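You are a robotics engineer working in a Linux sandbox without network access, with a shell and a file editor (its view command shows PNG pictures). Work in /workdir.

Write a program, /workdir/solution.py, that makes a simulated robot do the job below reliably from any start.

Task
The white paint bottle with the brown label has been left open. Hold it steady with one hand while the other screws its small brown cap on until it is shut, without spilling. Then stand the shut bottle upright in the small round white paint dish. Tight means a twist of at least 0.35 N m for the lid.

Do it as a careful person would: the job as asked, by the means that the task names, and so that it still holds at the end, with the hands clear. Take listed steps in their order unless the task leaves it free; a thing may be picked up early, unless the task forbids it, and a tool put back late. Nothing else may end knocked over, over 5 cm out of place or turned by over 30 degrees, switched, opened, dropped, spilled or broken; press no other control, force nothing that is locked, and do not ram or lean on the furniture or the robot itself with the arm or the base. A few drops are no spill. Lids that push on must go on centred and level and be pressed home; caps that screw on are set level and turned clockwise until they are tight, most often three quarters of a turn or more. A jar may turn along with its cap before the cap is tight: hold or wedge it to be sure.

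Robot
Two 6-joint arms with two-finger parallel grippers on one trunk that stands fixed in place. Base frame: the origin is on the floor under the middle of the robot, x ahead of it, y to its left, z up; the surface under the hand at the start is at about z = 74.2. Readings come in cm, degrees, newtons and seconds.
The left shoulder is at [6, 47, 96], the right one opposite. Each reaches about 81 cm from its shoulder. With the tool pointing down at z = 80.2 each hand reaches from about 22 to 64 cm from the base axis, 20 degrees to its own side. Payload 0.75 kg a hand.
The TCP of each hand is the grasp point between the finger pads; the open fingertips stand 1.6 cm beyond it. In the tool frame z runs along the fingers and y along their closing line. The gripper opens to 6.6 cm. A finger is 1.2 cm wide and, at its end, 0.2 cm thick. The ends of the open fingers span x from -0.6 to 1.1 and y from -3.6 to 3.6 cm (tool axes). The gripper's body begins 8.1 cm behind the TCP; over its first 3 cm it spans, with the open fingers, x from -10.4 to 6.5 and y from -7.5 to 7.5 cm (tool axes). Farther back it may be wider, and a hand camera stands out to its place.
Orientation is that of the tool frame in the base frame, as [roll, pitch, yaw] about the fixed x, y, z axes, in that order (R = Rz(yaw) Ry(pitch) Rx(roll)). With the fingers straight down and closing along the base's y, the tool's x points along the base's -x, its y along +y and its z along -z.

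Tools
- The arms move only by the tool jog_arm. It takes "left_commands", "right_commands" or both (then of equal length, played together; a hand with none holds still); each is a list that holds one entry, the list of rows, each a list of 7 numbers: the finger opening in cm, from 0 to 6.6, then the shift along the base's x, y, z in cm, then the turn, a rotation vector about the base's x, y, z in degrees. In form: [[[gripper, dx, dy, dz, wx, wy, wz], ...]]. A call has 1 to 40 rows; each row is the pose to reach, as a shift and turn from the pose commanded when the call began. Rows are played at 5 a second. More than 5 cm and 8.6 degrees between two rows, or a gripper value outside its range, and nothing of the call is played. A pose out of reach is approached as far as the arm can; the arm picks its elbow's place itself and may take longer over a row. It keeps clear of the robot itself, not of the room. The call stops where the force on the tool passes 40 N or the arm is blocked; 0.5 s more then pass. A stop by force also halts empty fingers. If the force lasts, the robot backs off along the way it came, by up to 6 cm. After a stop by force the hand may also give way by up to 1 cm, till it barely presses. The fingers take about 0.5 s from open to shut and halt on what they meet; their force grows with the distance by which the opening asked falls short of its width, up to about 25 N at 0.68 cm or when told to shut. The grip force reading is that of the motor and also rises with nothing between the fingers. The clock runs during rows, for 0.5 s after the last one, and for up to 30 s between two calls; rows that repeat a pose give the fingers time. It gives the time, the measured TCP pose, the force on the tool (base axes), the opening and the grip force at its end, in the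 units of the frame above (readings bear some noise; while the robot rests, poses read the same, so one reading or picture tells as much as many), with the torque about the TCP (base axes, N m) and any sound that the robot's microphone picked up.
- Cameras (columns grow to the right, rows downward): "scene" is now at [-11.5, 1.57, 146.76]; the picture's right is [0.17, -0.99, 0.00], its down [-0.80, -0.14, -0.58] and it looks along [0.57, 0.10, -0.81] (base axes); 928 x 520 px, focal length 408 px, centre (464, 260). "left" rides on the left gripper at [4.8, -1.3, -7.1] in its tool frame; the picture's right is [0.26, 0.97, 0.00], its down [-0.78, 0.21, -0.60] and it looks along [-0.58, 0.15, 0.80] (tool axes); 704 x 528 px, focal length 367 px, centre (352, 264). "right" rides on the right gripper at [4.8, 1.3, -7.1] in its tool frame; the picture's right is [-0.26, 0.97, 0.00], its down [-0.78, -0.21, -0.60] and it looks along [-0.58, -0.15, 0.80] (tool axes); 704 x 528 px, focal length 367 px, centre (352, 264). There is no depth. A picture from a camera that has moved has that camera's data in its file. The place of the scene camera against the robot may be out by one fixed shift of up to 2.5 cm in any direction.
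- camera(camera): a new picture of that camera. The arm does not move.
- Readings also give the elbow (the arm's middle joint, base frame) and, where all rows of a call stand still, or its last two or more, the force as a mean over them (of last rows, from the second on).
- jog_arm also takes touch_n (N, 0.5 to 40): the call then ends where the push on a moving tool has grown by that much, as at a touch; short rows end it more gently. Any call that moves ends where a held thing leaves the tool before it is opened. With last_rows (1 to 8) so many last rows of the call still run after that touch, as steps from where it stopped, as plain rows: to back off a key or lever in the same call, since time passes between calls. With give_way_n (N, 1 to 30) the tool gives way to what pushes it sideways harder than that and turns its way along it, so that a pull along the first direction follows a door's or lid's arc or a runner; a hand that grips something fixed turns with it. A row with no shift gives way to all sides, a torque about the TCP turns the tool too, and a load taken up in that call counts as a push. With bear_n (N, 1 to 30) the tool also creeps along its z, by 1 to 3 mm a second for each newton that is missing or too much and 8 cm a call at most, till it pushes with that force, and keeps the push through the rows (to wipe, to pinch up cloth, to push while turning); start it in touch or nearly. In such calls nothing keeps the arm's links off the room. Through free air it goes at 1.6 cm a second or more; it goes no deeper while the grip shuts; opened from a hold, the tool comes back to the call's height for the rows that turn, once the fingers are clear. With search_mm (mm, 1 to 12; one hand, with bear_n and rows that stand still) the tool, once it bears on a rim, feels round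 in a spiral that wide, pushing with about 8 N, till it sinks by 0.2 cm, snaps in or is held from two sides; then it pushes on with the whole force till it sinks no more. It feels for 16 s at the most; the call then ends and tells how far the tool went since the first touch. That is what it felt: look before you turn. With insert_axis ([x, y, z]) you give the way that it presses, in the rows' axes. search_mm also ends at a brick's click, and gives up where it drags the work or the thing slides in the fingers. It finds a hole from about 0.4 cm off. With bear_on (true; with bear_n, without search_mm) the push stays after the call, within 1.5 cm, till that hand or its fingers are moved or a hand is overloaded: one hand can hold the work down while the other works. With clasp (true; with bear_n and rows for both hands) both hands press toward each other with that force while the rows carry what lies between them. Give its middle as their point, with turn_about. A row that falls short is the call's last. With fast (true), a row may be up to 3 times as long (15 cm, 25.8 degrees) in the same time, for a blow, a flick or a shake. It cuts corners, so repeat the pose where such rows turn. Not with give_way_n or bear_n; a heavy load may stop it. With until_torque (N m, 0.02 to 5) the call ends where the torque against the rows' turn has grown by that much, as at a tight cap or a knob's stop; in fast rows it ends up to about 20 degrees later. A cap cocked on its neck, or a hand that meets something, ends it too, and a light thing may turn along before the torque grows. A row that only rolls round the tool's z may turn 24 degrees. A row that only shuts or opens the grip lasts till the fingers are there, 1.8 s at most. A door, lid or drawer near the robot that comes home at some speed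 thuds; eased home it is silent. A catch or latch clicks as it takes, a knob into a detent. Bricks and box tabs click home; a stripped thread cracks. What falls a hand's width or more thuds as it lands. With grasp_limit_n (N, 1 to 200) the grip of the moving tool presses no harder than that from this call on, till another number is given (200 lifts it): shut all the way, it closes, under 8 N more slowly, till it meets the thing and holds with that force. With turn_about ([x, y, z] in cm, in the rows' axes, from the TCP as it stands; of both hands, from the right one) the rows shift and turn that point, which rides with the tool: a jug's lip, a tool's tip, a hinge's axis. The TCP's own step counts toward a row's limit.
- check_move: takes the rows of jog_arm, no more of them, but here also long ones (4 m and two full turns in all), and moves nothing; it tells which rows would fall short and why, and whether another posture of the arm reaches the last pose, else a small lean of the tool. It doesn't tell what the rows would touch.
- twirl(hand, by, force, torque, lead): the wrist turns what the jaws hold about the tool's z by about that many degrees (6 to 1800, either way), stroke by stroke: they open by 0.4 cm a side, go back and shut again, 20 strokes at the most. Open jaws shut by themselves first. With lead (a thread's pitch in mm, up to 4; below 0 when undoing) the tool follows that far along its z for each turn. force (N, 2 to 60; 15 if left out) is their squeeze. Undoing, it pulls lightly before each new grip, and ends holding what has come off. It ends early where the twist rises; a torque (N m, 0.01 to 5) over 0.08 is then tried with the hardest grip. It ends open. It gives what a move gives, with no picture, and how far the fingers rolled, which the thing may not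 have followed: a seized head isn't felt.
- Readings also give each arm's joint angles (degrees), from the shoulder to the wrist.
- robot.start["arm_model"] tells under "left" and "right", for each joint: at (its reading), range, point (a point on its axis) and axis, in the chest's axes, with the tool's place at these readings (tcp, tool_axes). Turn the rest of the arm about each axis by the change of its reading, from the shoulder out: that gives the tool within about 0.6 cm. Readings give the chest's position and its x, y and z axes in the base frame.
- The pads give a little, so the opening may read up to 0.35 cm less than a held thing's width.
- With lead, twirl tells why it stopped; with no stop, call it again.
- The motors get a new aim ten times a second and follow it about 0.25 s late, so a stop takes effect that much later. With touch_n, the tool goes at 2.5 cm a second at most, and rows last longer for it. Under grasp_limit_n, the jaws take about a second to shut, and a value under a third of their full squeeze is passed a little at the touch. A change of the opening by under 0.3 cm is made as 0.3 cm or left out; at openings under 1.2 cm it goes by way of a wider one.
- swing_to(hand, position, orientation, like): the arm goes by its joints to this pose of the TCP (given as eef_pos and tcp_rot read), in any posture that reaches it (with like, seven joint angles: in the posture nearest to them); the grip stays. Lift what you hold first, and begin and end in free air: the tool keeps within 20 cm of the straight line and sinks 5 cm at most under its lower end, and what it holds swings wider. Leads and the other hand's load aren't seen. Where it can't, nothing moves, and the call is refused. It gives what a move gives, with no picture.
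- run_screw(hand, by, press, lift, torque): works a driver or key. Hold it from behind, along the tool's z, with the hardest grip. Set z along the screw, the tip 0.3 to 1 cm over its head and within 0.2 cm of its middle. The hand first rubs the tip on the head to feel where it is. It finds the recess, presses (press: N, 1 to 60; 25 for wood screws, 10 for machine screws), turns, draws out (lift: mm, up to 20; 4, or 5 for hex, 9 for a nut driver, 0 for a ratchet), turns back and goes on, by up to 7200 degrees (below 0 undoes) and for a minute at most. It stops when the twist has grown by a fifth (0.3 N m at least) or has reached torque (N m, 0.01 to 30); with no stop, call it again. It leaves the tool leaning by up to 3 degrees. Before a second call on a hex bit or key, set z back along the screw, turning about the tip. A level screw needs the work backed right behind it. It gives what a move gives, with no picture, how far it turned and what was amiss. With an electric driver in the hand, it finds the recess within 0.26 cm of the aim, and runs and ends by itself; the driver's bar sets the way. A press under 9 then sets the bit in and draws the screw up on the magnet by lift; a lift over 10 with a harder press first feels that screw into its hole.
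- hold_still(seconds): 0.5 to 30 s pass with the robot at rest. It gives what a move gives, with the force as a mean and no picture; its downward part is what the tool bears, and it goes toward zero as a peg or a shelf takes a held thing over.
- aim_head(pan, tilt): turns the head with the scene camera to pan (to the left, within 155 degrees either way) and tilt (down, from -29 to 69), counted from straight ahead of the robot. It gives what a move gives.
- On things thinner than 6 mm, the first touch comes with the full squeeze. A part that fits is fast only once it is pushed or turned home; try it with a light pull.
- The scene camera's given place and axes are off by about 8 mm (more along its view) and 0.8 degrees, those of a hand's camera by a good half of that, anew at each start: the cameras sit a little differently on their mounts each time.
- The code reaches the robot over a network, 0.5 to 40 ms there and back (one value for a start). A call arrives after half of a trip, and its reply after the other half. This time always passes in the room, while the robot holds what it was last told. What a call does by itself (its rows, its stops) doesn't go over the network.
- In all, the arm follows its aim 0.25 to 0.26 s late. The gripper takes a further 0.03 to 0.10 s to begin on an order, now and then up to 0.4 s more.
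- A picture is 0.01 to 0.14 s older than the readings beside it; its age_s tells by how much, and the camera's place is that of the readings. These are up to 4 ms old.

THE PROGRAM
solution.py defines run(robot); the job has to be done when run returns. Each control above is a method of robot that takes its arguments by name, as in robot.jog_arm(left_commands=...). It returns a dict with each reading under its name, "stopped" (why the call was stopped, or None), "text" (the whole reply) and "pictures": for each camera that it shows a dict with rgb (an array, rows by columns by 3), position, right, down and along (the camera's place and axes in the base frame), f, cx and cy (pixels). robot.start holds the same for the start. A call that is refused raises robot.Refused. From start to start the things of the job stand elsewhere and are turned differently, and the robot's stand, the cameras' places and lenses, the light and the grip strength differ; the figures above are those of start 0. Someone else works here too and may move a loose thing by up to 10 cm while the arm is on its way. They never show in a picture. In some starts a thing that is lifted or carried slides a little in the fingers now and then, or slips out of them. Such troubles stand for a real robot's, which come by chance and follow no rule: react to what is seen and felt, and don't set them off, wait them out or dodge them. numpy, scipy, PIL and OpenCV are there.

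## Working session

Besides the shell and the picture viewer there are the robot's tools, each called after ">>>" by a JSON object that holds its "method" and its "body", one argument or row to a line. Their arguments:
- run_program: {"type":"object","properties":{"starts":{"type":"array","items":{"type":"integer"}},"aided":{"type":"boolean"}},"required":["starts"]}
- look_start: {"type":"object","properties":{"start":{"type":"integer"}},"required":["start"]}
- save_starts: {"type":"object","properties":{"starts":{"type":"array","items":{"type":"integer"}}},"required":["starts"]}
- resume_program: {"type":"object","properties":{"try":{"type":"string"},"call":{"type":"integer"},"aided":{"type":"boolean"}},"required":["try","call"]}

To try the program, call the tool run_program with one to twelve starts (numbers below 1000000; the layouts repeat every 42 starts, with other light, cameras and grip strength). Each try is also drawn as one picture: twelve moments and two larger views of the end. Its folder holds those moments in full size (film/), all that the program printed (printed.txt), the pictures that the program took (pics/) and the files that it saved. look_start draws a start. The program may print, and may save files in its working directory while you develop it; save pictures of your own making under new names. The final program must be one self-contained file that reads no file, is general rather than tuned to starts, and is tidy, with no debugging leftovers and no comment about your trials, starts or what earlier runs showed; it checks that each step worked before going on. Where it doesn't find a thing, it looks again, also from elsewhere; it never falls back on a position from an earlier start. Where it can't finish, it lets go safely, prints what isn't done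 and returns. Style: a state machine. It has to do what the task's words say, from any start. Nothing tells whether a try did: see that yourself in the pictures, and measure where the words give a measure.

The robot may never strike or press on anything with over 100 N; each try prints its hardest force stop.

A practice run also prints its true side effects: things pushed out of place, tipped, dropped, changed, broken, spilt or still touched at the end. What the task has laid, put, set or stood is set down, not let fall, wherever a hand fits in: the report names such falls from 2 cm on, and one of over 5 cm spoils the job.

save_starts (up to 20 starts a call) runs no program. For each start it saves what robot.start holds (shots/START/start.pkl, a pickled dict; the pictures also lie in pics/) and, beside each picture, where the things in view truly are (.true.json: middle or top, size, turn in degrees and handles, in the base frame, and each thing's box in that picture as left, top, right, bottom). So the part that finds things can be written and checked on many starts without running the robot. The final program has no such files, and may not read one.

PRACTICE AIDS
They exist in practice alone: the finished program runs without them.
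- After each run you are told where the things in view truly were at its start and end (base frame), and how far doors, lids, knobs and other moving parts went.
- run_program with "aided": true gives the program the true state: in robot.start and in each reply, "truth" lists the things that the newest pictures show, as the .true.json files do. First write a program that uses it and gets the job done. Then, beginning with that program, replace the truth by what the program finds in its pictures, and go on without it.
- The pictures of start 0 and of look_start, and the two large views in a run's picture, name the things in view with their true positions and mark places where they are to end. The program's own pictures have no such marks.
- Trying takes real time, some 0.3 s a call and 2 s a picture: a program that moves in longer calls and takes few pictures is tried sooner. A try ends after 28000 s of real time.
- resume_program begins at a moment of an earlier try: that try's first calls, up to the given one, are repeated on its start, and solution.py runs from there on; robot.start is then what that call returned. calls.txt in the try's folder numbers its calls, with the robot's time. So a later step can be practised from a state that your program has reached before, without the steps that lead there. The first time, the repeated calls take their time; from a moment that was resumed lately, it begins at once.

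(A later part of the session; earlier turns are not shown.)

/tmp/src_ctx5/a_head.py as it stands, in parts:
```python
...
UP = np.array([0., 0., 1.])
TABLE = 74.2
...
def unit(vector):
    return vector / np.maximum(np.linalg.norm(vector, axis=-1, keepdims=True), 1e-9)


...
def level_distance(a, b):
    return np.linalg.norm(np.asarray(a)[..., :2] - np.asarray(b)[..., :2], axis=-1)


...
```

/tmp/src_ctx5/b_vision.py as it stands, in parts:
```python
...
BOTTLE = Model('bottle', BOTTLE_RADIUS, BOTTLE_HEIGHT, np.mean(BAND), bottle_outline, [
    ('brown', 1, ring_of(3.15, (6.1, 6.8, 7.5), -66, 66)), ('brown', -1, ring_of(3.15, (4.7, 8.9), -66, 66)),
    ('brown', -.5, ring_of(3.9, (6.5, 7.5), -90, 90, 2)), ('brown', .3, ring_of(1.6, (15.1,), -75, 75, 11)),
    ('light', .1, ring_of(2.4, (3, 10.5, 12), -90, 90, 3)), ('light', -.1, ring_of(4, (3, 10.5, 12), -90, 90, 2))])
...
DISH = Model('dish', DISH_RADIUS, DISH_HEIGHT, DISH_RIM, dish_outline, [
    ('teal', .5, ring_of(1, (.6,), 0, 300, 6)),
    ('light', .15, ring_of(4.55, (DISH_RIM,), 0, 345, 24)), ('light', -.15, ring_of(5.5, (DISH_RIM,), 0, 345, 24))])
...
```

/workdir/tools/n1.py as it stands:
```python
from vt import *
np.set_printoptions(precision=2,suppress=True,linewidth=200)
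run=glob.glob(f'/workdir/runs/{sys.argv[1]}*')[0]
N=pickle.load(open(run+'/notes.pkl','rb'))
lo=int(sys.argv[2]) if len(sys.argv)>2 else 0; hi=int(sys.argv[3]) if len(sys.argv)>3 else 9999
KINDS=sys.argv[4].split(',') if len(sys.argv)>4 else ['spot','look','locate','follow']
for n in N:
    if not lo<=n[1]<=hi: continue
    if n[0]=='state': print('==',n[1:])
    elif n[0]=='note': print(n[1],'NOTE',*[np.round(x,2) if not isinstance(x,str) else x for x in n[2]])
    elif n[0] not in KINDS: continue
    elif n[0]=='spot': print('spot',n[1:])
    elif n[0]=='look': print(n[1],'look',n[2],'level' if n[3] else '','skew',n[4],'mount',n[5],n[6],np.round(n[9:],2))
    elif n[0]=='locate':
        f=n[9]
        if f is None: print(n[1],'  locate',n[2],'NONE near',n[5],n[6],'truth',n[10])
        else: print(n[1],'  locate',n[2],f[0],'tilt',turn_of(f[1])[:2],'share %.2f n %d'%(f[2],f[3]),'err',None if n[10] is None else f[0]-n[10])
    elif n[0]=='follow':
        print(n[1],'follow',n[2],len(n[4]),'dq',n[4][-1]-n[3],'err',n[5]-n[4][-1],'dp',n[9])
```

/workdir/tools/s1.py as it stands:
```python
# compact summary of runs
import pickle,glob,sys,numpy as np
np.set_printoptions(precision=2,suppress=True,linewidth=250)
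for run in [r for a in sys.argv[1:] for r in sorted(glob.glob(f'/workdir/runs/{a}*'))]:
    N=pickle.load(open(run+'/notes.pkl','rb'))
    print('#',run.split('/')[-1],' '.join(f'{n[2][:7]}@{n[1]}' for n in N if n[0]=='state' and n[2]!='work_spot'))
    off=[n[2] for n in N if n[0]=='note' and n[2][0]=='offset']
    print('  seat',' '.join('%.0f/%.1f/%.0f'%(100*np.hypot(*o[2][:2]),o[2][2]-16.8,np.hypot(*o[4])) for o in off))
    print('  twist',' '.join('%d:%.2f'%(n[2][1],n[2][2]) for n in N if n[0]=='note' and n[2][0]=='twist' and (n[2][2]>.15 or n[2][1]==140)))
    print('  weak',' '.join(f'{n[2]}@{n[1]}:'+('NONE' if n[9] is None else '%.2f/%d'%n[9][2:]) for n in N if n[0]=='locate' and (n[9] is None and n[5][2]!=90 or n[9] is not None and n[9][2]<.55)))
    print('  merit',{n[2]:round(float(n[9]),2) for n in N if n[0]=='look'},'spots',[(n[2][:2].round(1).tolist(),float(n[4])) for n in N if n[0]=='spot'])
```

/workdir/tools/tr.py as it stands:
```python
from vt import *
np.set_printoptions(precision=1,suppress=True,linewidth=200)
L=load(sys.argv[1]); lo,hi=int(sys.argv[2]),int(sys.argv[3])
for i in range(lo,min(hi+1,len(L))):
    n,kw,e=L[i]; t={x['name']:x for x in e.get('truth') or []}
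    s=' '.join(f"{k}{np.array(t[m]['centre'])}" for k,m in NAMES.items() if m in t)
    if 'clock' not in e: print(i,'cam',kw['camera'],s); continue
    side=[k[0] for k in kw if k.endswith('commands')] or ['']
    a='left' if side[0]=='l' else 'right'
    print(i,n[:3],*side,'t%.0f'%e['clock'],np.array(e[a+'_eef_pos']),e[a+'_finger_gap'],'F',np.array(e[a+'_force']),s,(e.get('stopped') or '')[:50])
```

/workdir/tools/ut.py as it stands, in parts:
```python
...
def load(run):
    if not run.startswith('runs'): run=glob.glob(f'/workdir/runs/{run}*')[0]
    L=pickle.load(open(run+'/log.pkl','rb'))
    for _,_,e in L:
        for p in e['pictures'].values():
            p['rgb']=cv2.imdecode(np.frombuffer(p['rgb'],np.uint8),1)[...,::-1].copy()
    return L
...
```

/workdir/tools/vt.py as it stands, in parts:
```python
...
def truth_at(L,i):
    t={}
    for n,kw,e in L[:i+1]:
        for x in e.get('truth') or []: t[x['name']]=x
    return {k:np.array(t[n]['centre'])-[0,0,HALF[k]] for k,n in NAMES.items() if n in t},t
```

```bash
cd /workdir/tools && python s1.py 033 | cut -c1-260; cat > q4.py <<'E'
from vt import *
import os
np.set_printoptions(precision=2,suppress=True,linewidth=200)
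for r in [r for a in sys.argv[1:] for r in sorted(glob.glob(f'/workdir/runs/{a}*'))]:
    run=os.path.basename(r); L=load(run); N=pickle.load(open(r+'/notes.pkl','rb'))
    out=[]; base=None
    for n in N:
        if n[0]=='note' and n[2][0]=='slide':
            i=n[1]; T,_=truth_at(L,i)
            side=L[i][1]['camera']; j=max(k for k in range(i) if 'clock' in L[k][2])
            g=max(k for k in range(i) if side+'_commands' in L[k][1] and L[k][1][side+'_commands'][0][0][0]>0 and L[k][1][side+'_commands'][0][-1][0]==0)
            if 'b' not in T: out.append(f'{side[0]}{i}:{n[2][2]:.1f}'); continue
            T0,_=truth_at(L,g)
            true=(L[j][2][side+'_eef_pos'][2]-L[g][2][side+'_eef_pos'][2])-(T['b'][2]-T0['b'][2])
            out.append(f'{side[0]}{i}:{n[2][2]:.1f}/{true:.1f}/h{T["b"][2]-74.2:.1f}')
    print(run,' '.join(out))
E
python q4.py 033
```

```text
# 033_start0 survey@0 bring_b@9 fetch_c@34 set_cap@44 hold_bo@82 screw_c@93 stand_i@136 finish@167
  seat 15/2.2/0 7/0.9/1 7/0.3/0 3/0.5/1 9/-0.4/0 15/-0.9/1
  twist 140:0.05 120:0.52 126:0.66
  weak 
  merit {'left': 0.91, 'right': 0.94} spots [([39.0, -5.5], 1.0)]
# 033_start19 survey@0 bring_b@9 fetch_c@40 set_cap@52 hold_bo@83 screw_c@94 stand_i@127 finish@159
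  seat 115/2.2/2 2/0.8/1 6/0.4/0 9/-0.5/1 11/-0.9/1
  twist 140:0.08 120:0.52 126:0.67
  weak 
  merit {'left': 0.93, 'right': 0.87} spots [([37.5, -4.5], 2.6)]
# 033_start21 survey@0 bring_b@9 let_go@23 survey@29 bring_b@38 fetch_c@66 set_cap@77 hold_bo@114 screw_c@125 stand_i@167 finish@196
  seat 103/2.3/1 5/0.9/0 4/0.3/1 8/-0.4/1 8/-0.8/1
  twist 140:0.04 140:0.04 40:0.50 46:0.71
  weak 
  merit {'left': 0.97, 'right': 0.92} spots [([32.0, -15.0], 3.3), ([32.0, -15.0], 3.3)]
# 033_start22 survey@0 bring_b@9 fetch_c@31 set_cap@41 hold_bo@77 screw_c@88 stand_i@124 finish@165
  seat 209/2.2/0 9/0.9/0 1/0.4/0 7/-0.5/1 14/-0.9/0
  twist 140:0.10 120:0.42 126:0.53 132:0.65
  weak 
  merit {'left': 0.96, 'right': 0.93} spots [([39.0, -5.5], 1.0)]
# 033_start34 survey@0 bring_b@12 let_go@25 survey@31 bring_b@43 fetch_c@68 set_cap@78 hold_bo@113 screw_c@124 stand_i@161 finish@195
  seat 176/2.5/0 7/1.0/0 5/0.5/0 7/-0.4/1 6/-0.8/1
  twist 140:0.09 120:0.47 126:0.58 132:0.75
  weak cap@9:NONE bottle@19:0.48/22 cap@40:NONE bottle@50:0.46/21
  merit {'left': 0.9, 'right': 0.91} spots [([32.5, -9.0], 3.3), ([32.5, -8.5], 3.3)]
# 033_start35 survey@0 bring_b@9 fetch_c@35 set_cap@44 hold_bo@74 screw_c@85 stand_i@133 finish@161
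  seat 122/2.1/4 6/1.0/0 7/0.4/1 9/-0.5/2 3/-1.0/0
  twist 140:0.05 140:0.08 80:0.52 86:0.65
  weak 
  merit {'left': 0.92, 'right': 0.91} spots [([38.0, -6.0], 1.0)]
# 033_start38 survey@0 bring_b@9 fetch_c@30 set_cap@40 hold_bo@71 screw_c@82 stand_i@123 finish@156
  seat 112/2.1/1 5/0.8/0 2/0.3/0 9/-0.7/1 10/-0.9/0
  twist 140:0.07 120:0.48 126:0.71
  weak 
  merit {'left': 0.97, 'right': 0.98} spots [([39.0, -5.5], 1.0)]
# 033_start39 survey@0 bring_b@9 fetch_c@35 set_cap@46 hold_bo@97 screw_c@108 stand_i@145 let_go@158 survey@164 stand_i@173 finish@208
  seat 145/2.3/1 3/1.0/1 5/0.4/0 9/-0.2/0 13/0.4/0 2/0.4/1 3/-0.4/1 12/-0.9/0
  twist 140:0.04 120:0.56 126:0.70
  weak 
  merit {'left': 0.91, 'right': 0.95} spots [([39.0, -5.5], 1.0)]
# 033_start56 survey@0 bring_b@9 let_go@34 survey@42 bring_b@51 fetch_c@51 set_cap@63 hold_bo@104 screw_c@116 stand_i@155 finish@191
  seat 185/2.6/4 9/1.1/2 5/0.4/1 11/-0.4/1 8/-0.8/1
  twist 140:0.04 140:0.64
  weak 
  merit {'left': 0.97, 'right': 0.96} spots [([39.0, -5.5], 1.0), ([39.7, -6.7], 1.0)]
# 033_start62 survey@0 bring_b@9 fetch_c@32 set_cap@41 hold_bo@115 screw_c@126 stand_i@160 finish@192
  seat 158/2.5/0 5/1.0/0 3/0.3/0 12/-0.2/1 14/0.5/0 5/0.4/0 6/-0.2/1 11/0.6/1 15/0.4/0 1/0.5/1 15/-0.3/0 11/-0.8/1
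  twist 140:0.08 140:0.73
  weak 
  merit {'left': 0.96, 'right': 0.97} spots [([35.5, -7.5], 1.0)]
# 033_start67 survey@0 bring_b@9 fetch_c@30 set_cap@39 hold_bo@95 screw_c@106 stand_i@143 finish@177
  seat 97/2.7/1 6/1.1/0 6/0.6/0 8/-0.2/1 15/0.1/0 4/0.4/0 4/-0.2/1 9/0.5/0 5/0.5/1 7/0.3/1 5/-0.4/1 7/-0.8/1
  twist 140:0.12 120:0.56 126:0.75
  weak cap@177:0.41/33
  merit {'left': 0.94, 'right': 0.95} spots [([33.5, -8.5], 1.0)]
# 033_start70 survey@0 bring_b@9 fetch_c@38 set_cap@47 hold_bo@133 screw_c@144 stand_i@183 finish@219
  seat 53/2.2/1 8/1.0/0 0/0.4/0 4/-0.2/1 4/0.5/1 5/0.4/1 14/0.0/1 11/0.7/1 8/0.3/0 1/0.4/0 12/-0.5/1 6/-0.9/1
  twist 140:0.13 120:0.47 126:0.59 132:0.76
  weak 
  merit {'left': 0.95, 'right': 0.92} spots [([38.0, -6.0], 1.0)]
033_start0 l22:0.0/-0.0/h0.8 l24:0.0/0.0/h1.1 l26:0.0/0.1/h1.5 l28:0.0/0.1/h1.1 l30:0.0/0.1/h0.8 r148:0.0/0.0/h1.0 r150:0.0/-0.1/h1.6 r152:0.0/0.1/h3.6 r154:0.0/-0.0/h3.8 r156:0.0/-0.0/h3.8 r159:0.0/0.0/h3.8
033_start19 l23:0.0/-0.0/h0.8 l25:0.0/-0.0/h0.9 l27:0.0/0.0/h1.3 l29:0.0/0.0/h1.1 l31:0.0/0.0/h1.0 l34:0.0/-0.0/h1.3 l36:0.0/0.0/h1.0 r143:0.0/-0.1/h3.4 r146:0.0/0.0/h3.7 r148:0.0/0.1/h3.9 r151:0.0/0.0/h3.0
033_start21 l23:2.6/2.3/h0.7 l54:0.0/0.0/h3.5 l56:0.0/0.1/h3.3 l58:0.0/0.1/h3.1 l60:0.0/0.1/h3.4 l62:0.0/0.0/h3.7 r181:0.7/0.7/h3.0 r183:0.7/0.6/h4.0 r185:0.7/0.6/h3.6 r188:0.7/0.5/h3.5
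033_start22 l22:0.0/0.0/h0.8 l24:0.0/0.0/h1.5 l26:0.0/0.0/h1.3 l27:0.0/0.0/h1.3 r143:0.0/0.0/h1.1 r145:0.0/0.0/h1.3 r147:0.0/0.0/h3.6 r149:0.0/-0.0/h3.4 r151:0.0/-0.0/h3.3 r154:0.0/0.0/h3.1
033_start34 l25:3.4/2.8/h0.4 l56:0.0/-0.1/h3.4 l58:0.0/-0.1/h3.9 l60:0.0/-0.0/h3.5 l62:0.0/-0.0/h3.2 l64:0.0/0.0/h3.2 r174:0.0/-0.0/h1.5 r176:0.0/0.1/h1.6 r178:0.0/-0.0/h3.1 r180:0.0/0.0/h3.5 r182:0.0/0.0/h3.5 r187:0.0/0.0/h3.2
033_start35 r19:0.0/0.0/h1.4 r22:0.0/-0.0/h1.2 r24:0.0/-0.1/h1.2 r26:0.7/0.7/h0.4 r29:0.7/0.7/h1.1 r145:0.0/0.0/h3.6 r147:0.0/-0.0/h3.9 r149:0.0/-0.0/h3.7 r153:0.0/-0.0/h3.6
033_start38 l22:0.0/-0.1/h0.9 l24:0.0/-0.1/h1.2 l26:0.0/0.0/h1.1 r137:0.0/-0.0/h1.4 r139:0.0/-0.0/h1.4 r141:0.0/0.0/h3.5 r143:0.0/0.0/h3.4 r145:0.0/0.1/h3.5 r148:0.0/-0.0/h3.3
033_start39 l23:0.0/-0.1/h0.7 l25:0.0/-0.0/h1.0 l27:0.0/-0.0/h1.0 l29:0.0/0.0/h1.1 l31:0.0/-0.0/h1.2 r157:0.0/0.0/h1.0 r193:0.0/0.0/h3.5 r195:0.0/-0.0/h3.6 r197:0.0/-0.0/h3.6 r200:0.0/0.0/h3.4
033_start56 l22:0.0/-0.0/h0.8 l24:0.0/-0.0/h1.2 l34:1.9/1.7/h-0.0 r172:0.0/-0.0/h1.3 r174:0.0/0.0/h1.2 r176:0.0/0.0/h3.5 r178:0.0/0.0/h3.6 r180:0.0/-0.0/h3.5 r183:0.0/0.0/h3.6
033_start62 r22:0.0/0.0/h1.4 r24:0.0/0.1/h1.5 r26:0.0/0.1/h1.2 r177:0.0/0.0/h3.8 r179:0.0/0.0/h3.5 r181:0.0/-0.0/h3.5 r184:0.0/0.0/h3.4
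033_start67 r19:0.0/-0.1/h1.3 r21:0.1/-0.0/h1.6 r23:0.0/0.0/h1.2 r24:0.0/0.0/h1.2 r156:0.0/-0.0/h1.4 r158:0.0/-0.0/h1.3 r160:0.0/0.0/h1.4 r162:0.0/0.0/h3.6 r164:0.0/-0.0/h3.7 r166:0.0/0.0/h3.8 r169:0.0/-0.1/h3.9
033_start70 r27:0.0/-0.1/h1.2 r30:0.0/-0.1/h1.1 r32:0.0/-0.0/h1.1 r199:0.0/-0.1/h1.2 r201:0.0/0.0/h1.4 r203:0.0/0.0/h3.9 r205:0.0/-0.0/h3.8 r207:0.0/-0.1/h4.1 r211:0.0/-0.0/h4.2
```

```bash
cd /workdir/tools && python tr.py 033_start70 205 220 | cut -c1-150; python n1.py 033_start70 205 220 locate | cut -c1-150; python tr.py 033_start67 165 178 | cut -c1-150; python n1.py 033_start67 165 178 locate | cut -c1-150; python tr.py 033_start0 155 168 | cut -c1-150; python n1.py 033_start0 155 168 locate | cut -c1-150
```

```text
205 cam right b[ 34.5 -14.3  86.4] c[ 34.5 -14.4  94.3] d[ 34.7 -21.1  75.4]
206 jog r t338 [ 33.9 -20.2  94.8] 3.18 F [-4.7 -6.1 -8.5] b[ 33.3 -19.2  86.7] c[ 33.3 -19.2  94.6] d[ 34.7 -21.1  75.4] 
207 cam right b[ 33.3 -19.2  86.7] c[ 33.3 -19.2  94.6] d[ 34.7 -21.1  75.4]
208 cam left b[ 33.3 -19.2  86.7] c[ 33.3 -19.3  94.6] d[ 34.7 -21.1  75.4]
209 jog r t340 [ 34.8 -20.9  95. ] 3.18 F [ 3.9  4.  -1.9] b[ 34.4 -19.9  86.8] c[ 34.3 -20.   94.8] d[ 34.7 -21.1  75.4] 
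210 jog r t342 [ 34.6 -21.   95. ] 3.18 F [-2.1 -2.5 -4.1] b[ 34.1 -20.1  86.8] c[ 34.1 -20.1  94.7] d[ 34.7 -21.1  75.4] 
211 cam right b[ 34.1 -20.1  86.8] c[ 34.1 -20.1  94.7] d[ 34.7 -21.1  75.4]
212 cam left b[ 34.1 -20.1  86.8] c[ 34.2 -20.1  94.7] d[ 34.7 -21.1  75.4]
213 jog r t347 [ 34.7 -20.9  91.2] 3.18 F [3.8 5.3 0.5] b[ 34.2 -20.   83. ] c[ 34.2 -20.   91. ] d[ 34.6 -20.8  75.4] 
214 jog r t348 [ 34.7 -20.9  91.2] 4.18 F [ 4.4  4.4 -0.3] b[ 34.2 -20.   83. ] c[ 34.2 -20.   91. ] d[ 34.6 -20.8  75.4] 
215 jog r t354 [ 34.8 -20.9  96.3] 4.18 F [ 1.3  0.7 -1.7] b[ 34.2 -20.   83. ] c[ 34.2 -20.   91. ] d[ 34.6 -20.8  75.4] 
216 jog r t356 [ 34.8 -20.9  96.3] 6.58 F [1.7 2.4 0.9] b[ 34.2 -20.   83. ] c[ 34.2 -20.   91. ] d[ 34.6 -20.8  75.4] 
217 jog r t358 [ 34.7 -20.9  99.8] 6.58 F [ 0.1 -1.2 -1.1] b[ 34.2 -20.   83. ] c[ 34.2 -20.   91. ] d[ 34.6 -20.8  75.4] 
218 jog r t361 [ 28.  -30.9 106.5] 6.58 F [1.9 1.9 3.4] b[ 34.2 -20.   83. ] c[ 34.2 -20.   91. ] d[ 34.6 -20.8  75.4] 
219 cam left b[ 34.2 -20.   83. ] c[ 34.2 -20.   91. ] d[ 34.6 -20.8  75.4]
220 jog l t365 [ 27.5  30.3 106.6] 6.6 F [-3.1  4.2 -4.8] b[ 34.2 -20.   83. ] c[ 34.2 -20.   91. ] d[ 34.6 -20.8  75.4] 
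205   locate cap [ 35.22 -15.28  94.21] tilt [ 0. -0.] share 0.74 n 35 err [ 0.72 -0.88  0.71]
205 NOTE slide -0.74 0
207   locate cap [ 33.84 -20.12  94.36] tilt [ 0. -0.] share 0.70 n 33 err [ 0.54 -0.92  0.56]
207 NOTE slide -0.74 0
208   locate bottle [ 32.82 -18.94  78.55] tilt [-0. -0.] share 0.83 n 53 err [-0.48  0.26  0.25]
208   locate dish [ 33.79 -20.11  74.99] tilt [-0.  0.] share 1.00 n 61 err [-0.91  0.99  0.74]
211   locate cap [ 34.64 -21.    94.5 ] tilt [ 0. -0.] share 0.72 n 34 err [ 0.54 -0.9   0.6 ]
211 NOTE slide -0.74 0
212   locate bottle [ 33.66 -19.95  78.56] tilt [-0.  0.] share 0.86 n 55 err [-0.44  0.15  0.16]
212   locate dish [ 33.79 -20.11  74.99] tilt [-0.  0.] share 1.00 n 63 err [-0.91  0.99  0.74]
219   locate bottle [ 33.54 -19.54  75.02] tilt [-0. -0.] share 0.89 n 57 err [-0.66  0.46  0.42]
219   locate cap [ 33.98 -20.45  90.05] tilt [-0. -0.] share 0.65 n 52 err [-0.22 -0.45 -0.15]
219   locate bottle [ 33.56 -19.58  74.99] tilt [-0. -0.] share 0.88 n 56 err [-0.64  0.42  0.39]
219   locate dish [ 33.66 -19.74  75.09] tilt [-0.  0.] share 1.00 n 42 err [-0.94  1.06  0.84]
== (219, 'finish', 360.9)
165 jog r t270 [ 24.9 -24.4  94.9] 3.25 F [ 4.   5.7 -2.3] b[ 24.4 -23.8  86.4] c[ 24.3 -23.8  94.4] d[ 25.4 -24.5  75.4] 
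166 cam right b[ 24.4 -23.8  86.4] c[ 24.3 -23.8  94.4] d[ 25.4 -24.5  75.4]
167 cam left b[ 24.4 -23.8  86.4] c[ 24.3 -23.8  94.4] d[ 25.4 -24.5  75.4]
168 jog r t272 [ 25.7 -24.5  94.9] 3.25 F [-1.9 -0.6 -3. ] b[ 25.2 -23.9  86.5] c[ 25.2 -23.9  94.4] d[ 25.4 -24.5  75.4] 
169 cam right b[ 25.2 -23.9  86.5] c[ 25.2 -23.9  94.4] d[ 25.4 -24.5  75.4]
170 cam left b[ 25.2 -23.9  86.5] c[ 25.2 -23.9  94.4] d[ 25.4 -24.5  75.4]
171 jog r t277 [ 25.8 -24.2  91.4] 3.25 F [0.8 1.3 6.1] b[ 25.3 -23.8  83. ] c[ 25.3 -23.8  91. ] d[ 25.4 -24.5  75.4] 
172 jog r t279 [ 25.8 -24.2  91.4] 4.24 F [2.  2.4 3.5] b[ 25.3 -23.8  83. ] c[ 25.3 -23.8  91. ] d[ 25.4 -24.5  75.4] 
173 jog r t284 [ 25.8 -24.4  96.5] 4.24 F [ 3.8  3.2 -1. ] b[ 25.3 -23.8  83. ] c[ 25.3 -23.8  91. ] d[ 25.4 -24.5  75.4] 
174 jog r t286 [ 25.8 -24.4  96.5] 6.6 F [-0.2 -0.3 -2. ] b[ 25.3 -23.8  83. ] c[ 25.3 -23.8  91. ] d[ 25.4 -24.5  75.4] 
175 jog r t288 [ 25.8 -24.5 100.1] 6.6 F [-2.7 -2.4 -3.4] b[ 25.3 -23.8  83. ] c[ 25.3 -23.8  91. ] d[ 25.4 -24.5  75.4] 
176 jog r t291 [ 28.1 -30.7 106.2] 6.6 F [2.9 2.  2. ] b[ 25.3 -23.8  83. ] c[ 25.3 -23.8  91. ] d[ 25.4 -24.5  75.4] 
177 cam left b[ 25.3 -23.8  83. ] c[ 25.3 -23.8  91. ] d[ 25.4 -24.5  75.4]
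178 jog l t296 [ 27.8  30.6 106.4] 6.58 F [-0.1  1.1 -0.3] b[ 25.3 -23.8  83. ] c[ 25.3 -23.8  91. ] d[ 25.4 -24.5  75.4] 
166   locate cap [ 24.84 -24.47  93.98] tilt [ 0. -0.] share 0.76 n 38 err [ 0.54 -0.67  0.38]
166 NOTE slide -0.85 0
167   locate bottle [ 24.15 -25.2   77.96] tilt [-0. -0.] share 0.64 n 41 err [-0.25 -1.4  -0.04]
167   locate dish [ 24.85 -24.63  74.98] tilt [-0. -0.] share 0.98 n 59 err [-0.55 -0.13  0.73]
169   locate cap [ 25.69 -24.56  94.04] tilt [ 0. -0.] share 0.76 n 37 err [ 0.49 -0.66  0.44]
169 NOTE slide -0.85 0
170   locate bottle [ 25.32 -26.13  77.42] tilt [-0. -0.] share 0.58 n 37 err [ 0.12 -2.23 -0.68]
170   locate dish [ 24.82 -24.57  75.02] tilt [-0.  0.] share 0.88 n 56 err [-0.58 -0.07  0.77]
177   locate bottle [ 25.04 -24.69  74.78] tilt [-0.  0.] share 0.67 n 43 err [-0.26 -0.89  0.18]
177   locate cap [ 25.71 -27.04  89.33] tilt [-0.  0.] share 0.41 n 33 err [ 0.41 -3.24 -0.87]
177   locate bottle [ 25.04 -24.69  74.78] tilt [-0.  0.] share 0.67 n 43 err [-0.26 -0.89  0.18]
177   locate dish [ 24.82 -24.56  75.23] tilt [-0.  0.] share 0.95 n 40 err [-0.58 -0.06  0.98]
== (177, 'finish', 290.9)
155 jog r t276 [ 27.2 -10.7  94.8] 3.25 F [ 2.4  4.8 -5.8] b[ 26.9 -10.   86.4] c[ 26.8 -10.   94.3] d[ 27.5 -11.2  75.4] 
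156 cam right b[ 26.9 -10.   86.4] c[ 26.8 -10.   94.3] d[ 27.5 -11.2  75.4]
157 cam left b[ 26.9 -10.   86.4] c[ 26.8 -10.   94.3] d[ 27.5 -11.2  75.4]
158 jog r t278 [ 27.7 -11.5  94.8] 3.25 F [ 3.   6.8 -3.6] b[ 27.3 -10.8  86.4] c[ 27.3 -10.8  94.4] d[ 27.5 -11.2  75.4] 
159 cam right b[ 27.3 -10.8  86.4] c[ 27.3 -10.8  94.4] d[ 27.5 -11.2  75.4]
160 cam left b[ 27.3 -10.8  86.4] c[ 27.3 -10.8  94.4] d[ 27.5 -11.2  75.4]
161 jog r t282 [ 27.7 -11.4  91.4] 3.25 F [-5.1 -8.1 -2.9] b[ 27.4 -10.6  83. ] c[ 27.3 -10.7  91. ] d[ 27.5 -11.2  75.4] 
162 jog r t284 [ 27.7 -11.4  91.5] 4.24 F [1.8 4.5 1.6] b[ 27.4 -10.6  83. ] c[ 27.4 -10.6  91. ] d[ 27.5 -11.2  75.4] 
163 jog r t290 [ 27.6 -11.5  96.5] 4.24 F [ 1.9  0.6 -1.8] b[ 27.4 -10.6  83. ] c[ 27.4 -10.6  91. ] d[ 27.5 -11.2  75.4] 
164 jog r t292 [ 27.6 -11.5  96.5] 6.55 F [ 0.   0.4 -2.2] b[ 27.4 -10.6  83. ] c[ 27.4 -10.6  91. ] d[ 27.5 -11.2  75.4] 
165 jog r t294 [ 27.6 -11.5  99.9] 6.55 F [ 2.3  0.3 -3.4] b[ 27.4 -10.6  83. ] c[ 27.4 -10.6  91. ] d[ 27.5 -11.2  75.4] 
166 jog r t297 [ 27.9 -30.7 107.1] 6.55 F [1.3 2.  3.2] b[ 27.4 -10.6  83. ] c[ 27.4 -10.6  91. ] d[ 27.5 -11.2  75.4] 
167 cam left b[ 27.4 -10.6  83. ] c[ 27.4 -10.6  91. ] d[ 27.5 -11.2  75.4]
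168 jog l t301 [ 27.6  30.4 106.2] 6.54 F [-3.7  1.5 -6.5] b[ 27.4 -10.6  83. ] c[ 27.4 -10.6  91. ] d[ 27.5 -11.2  75.4] 
156   locate cap [ 27.22 -10.76  93.94] tilt [ 0. -0.] share 0.69 n 34 err [ 0.42 -0.76  0.44]
156 NOTE slide -0.8 0
157   locate bottle [ 26.85 -10.27  78.01] tilt [ 0. -0.] share 0.69 n 44 err [-0.05 -0.27  0.01]
157   locate dish [ 27.22 -10.85  74.92] tilt [-0.  0.] share 0.92 n 56 err [-0.28  0.35  0.67]
159   locate cap [ 27.62 -11.6   93.99] tilt [ 0. -0.] share 0.73 n 36 err [ 0.32 -0.8   0.39]
159 NOTE slide -0.8 0.0
160   locate bottle [ 27.25 -11.07  78.09] tilt [ 0. -0.] share 0.69 n 44 err [-0.05 -0.27  0.09]
160   locate dish [ 27.2  -10.83  74.94] tilt [-0.  0.] share 0.87 n 55 err [-0.3   0.37  0.69]
167   locate bottle [ 27.33 -10.72  74.73] tilt [-0. -0.] share 0.83 n 53 err [-0.07 -0.12  0.13]
167   locate cap [ 27.41 -10.95  90.29] tilt [-0. -0.] share 0.59 n 47 err [ 0.01 -0.35  0.09]
167   locate bottle [ 27.31 -10.67  74.79] tilt [-0. -0.] share 0.83 n 53 err [-0.09 -0.07  0.19]
167   locate dish [ 27.22 -10.88  75.05] tilt [-0.  0.] share 0.83 n 34 err [-0.28  0.32  0.8 ]
== (167, 'finish', 297.1)
```

```bash
cd /workdir/tools && cat > q5.py <<'E'
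from vt import *
import os
np.set_printoptions(precision=2,suppress=True,linewidth=200)
R=[]
for r in [r for a in sys.argv[1:] for r in sorted(glob.glob(f'/workdir/runs/{a}*'))]:
    N=pickle.load(open(r+'/notes.pkl','rb'))
    Lc=[n for n in N if n[0]=='locate']
    pairs=[(a,b) for a,b in zip(Lc,Lc[1:]) if a[2]=='bottle' and b[2]=='dish' and a[1]==b[1] and a[9] and b[9] and a[5][2]>76.5 and a[10] is not None]
    if not pairs: continue
    a,b=pairs[-1]; o=a[3]; u=unit((b[10]-o)*[1,1,0]); v=np.cross(UP,u)
    def slide(p,z,m): s=p+m*UP-o; return p+s*(z-p[2])/s[2]
    true=a[10]-b[10]; pb,pd=a[9][0],b[9][0]
    e1=slide(pb,a[5][2],BOTTLE.mark)-slide(pd,TABLE,DISH.mark)-true
    e2=slide(pb,a[10][2],BOTTLE.mark)-slide(pd,TABLE,DISH.mark)-true
    e3=pb-pd-true
    e4=slide(pb,a[5][2]+pd[2]-TABLE,BOTTLE.mark)-pd-true
    R.append([e1@u,e2@u,e3@u,e4@u,e1@v,a[5][2]-a[10][2],pb[2]-a[10][2],pd[2]-b[10][2]])
    print(os.path.basename(r),'dist %.0f h %.0f'%(level_distance(o,pd),o[2]-TABLE),np.array(R[-1]),'true',np.array([true@u,true@v]))
R=np.array(R); print('cur, true height, raw, dish height, lateral, near-true z, bottle z err, dish z err');print(R.mean(0),R.std(0))
E
python q5.py 031 032 033
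```

```text
031_start15 dist 33 h 34 [ 0.12  0.04  0.63 -0.12 -0.06 -0.06  0.07  0.6 ] true [-0.09  0.05]
031_start17 dist 33 h 34 [ 0.38  0.15  0.79  0.09 -0.02 -0.17  0.16  0.78] true [-0.38 -0.24]
031_start23 dist 33 h 33 [ 0.15  0.18  0.71 -0.33 -0.04  0.02  0.59  1.23] true [-0.3  0.1]
031_start24 dist 33 h 34 [ 0.12  0.17  0.74 -0.14  0.    0.04  0.18  0.73] true [-0.14 -0.03]
031_start27 dist 33 h 35 [-0.06  0.02  0.77 -0.22  0.05  0.06 -0.17  0.44] true [0. 0.]
031_start30 dist 32 h 34 [ 0.17  0.12  0.64 -0.06  0.04 -0.04  0.1   0.59] true [-0.05 -0.08]
031_start34 dist 31 h 34 [ 0.06  0.09  0.96 -0.24 -0.01  0.02  0.05  0.88] true [-0.06 -0.08]
032_start56 dist 36 h 34 [-1.58  0.23  0.63 -1.99  0.12  1.17  0.52  1.  ] true [ 1.47 -0.2 ]
032_start60 dist 41 h 34 [ 0.27  0.29  1.94 -0.22 -0.05  0.01 -0.1   1.07] true [-0.27 -0.1 ]
032_start68 dist 35 h 34 [ 0.14  0.12  0.59 -0.15 -0.04 -0.01  0.26  0.72] true [-0.17  0.1 ]
032_start70 dist 35 h 33 [ 0.95  0.32  0.95  0.6   0.04 -0.41  0.23  0.82] true [-0.98  0.05]
032_start74 dist 31 h 33 [ 0.03  0.13  1.02 -0.31 -0.06  0.08  0.04  0.89] true [0.04 0.09]
032_start75 dist 32 h 35 [-0.13  0.01  1.57 -0.5   0.02  0.1  -0.35  1.01] true [ 0.18 -0.08]
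032_start79 dist 32 h 34 [ 0.47 -0.02  1.92  0.12 -0.04 -0.36 -0.67  0.95] true [-0.18  0.08]
032_start82 dist 36 h 33 [-0.03  0.09  0.8  -0.28  0.07  0.07 -0.03  0.52] true [ 0.09 -0.05]
032_start83 dist 37 h 34 [-0.02  0.1   1.7  -0.37 -0.01  0.08 -0.37  0.79] true [ 0.14 -0.17]
033_start0 dist 32 h 34 [ 0.43  0.04  0.68  0.16 -0.03 -0.28  0.09  0.69] true [-0.45 -0.03]
033_start19 dist 35 h 34 [-0.    0.09  0.73 -0.26 -0.07  0.06  0.09  0.64] true [-0.08  0.06]
033_start21 dist 34 h 34 [ 0.32  0.08  0.82 -0.02  0.02 -0.16  0.18  0.88] true [-0.28 -0.05]
033_start22 dist 32 h 34 [-0.42  0.1   1.14 -0.85  0.    0.37  0.12  1.12] true [ 0.41 -0.06]
033_start34 dist 31 h 34 [ 0.12  0.06  0.85 -0.2   0.11 -0.04  0.1   0.87] true [-0.06 -0.08]
033_start35 dist 33 h 34 [ 0.2   0.24  1.02 -0.13  0.05  0.02  0.09  0.81] true [-0.22 -0.01]
033_start38 dist 35 h 34 [-0.1   0.03  0.95 -0.39 -0.04  0.08 -0.05  0.7 ] true [0. 0.]
033_start39 dist 32 h 33 [ 0.14 -0.03  1.19 -0.17  0.   -0.12 -0.24  0.78] true [-0.16 -0.15]
033_start56 dist 35 h 34 [ 0.1   0.18  1.23 -0.28 -0.03  0.05 -0.01  0.88] true [0. 0.]
033_start62 dist 33 h 34 [-0.1   0.04  0.69 -0.18 -0.1   0.1  -0.29  0.18] true [0.16 0.16]
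033_start67 dist 39 h 34 [ 0.52  0.08  2.27  0.16  0.02 -0.26 -0.68  0.77] true [-0.63 -0.  ]
033_start70 dist 37 h 33 [ 1.22  0.28  0.96  0.87  0.04 -0.56  0.16  0.74] true [-1.16 -0.09]
cur, true height, raw, dish height, lateral, near-true z, bottle z err, dish z err
[ 0.12  0.11  1.03 -0.19 -0.   -0.    0.    0.79] [0.46 0.09 0.44 0.47 0.05 0.29 0.28 0.21]
```

```bash
cd /workdir/tools && python l1.py 033_start70:211:cap 033_start22:154:cap 033_start19:151:cap 033_start70:212:bottle | cut -c1-100
```

```text
033_start70:211:cap (array([ 34.64, -21.  ,  94.5 ]), np.float64(0.723404255319149), 34) near [ 34.6
033_start22:154:cap (array([ 26.44, -15.66,  93.25]), np.float64(0.75), 36) near [ 26.5  -15.58  93.
033_start19:151:cap (array([ 46.8 , -11.3 ,  93.09]), np.float64(0.7058823529411765), 36) near [ 46.
033_start70:212:bottle (array([ 33.65, -19.92,  78.59]), np.float64(0.875), 56) near [ 34.6  -21.   
```

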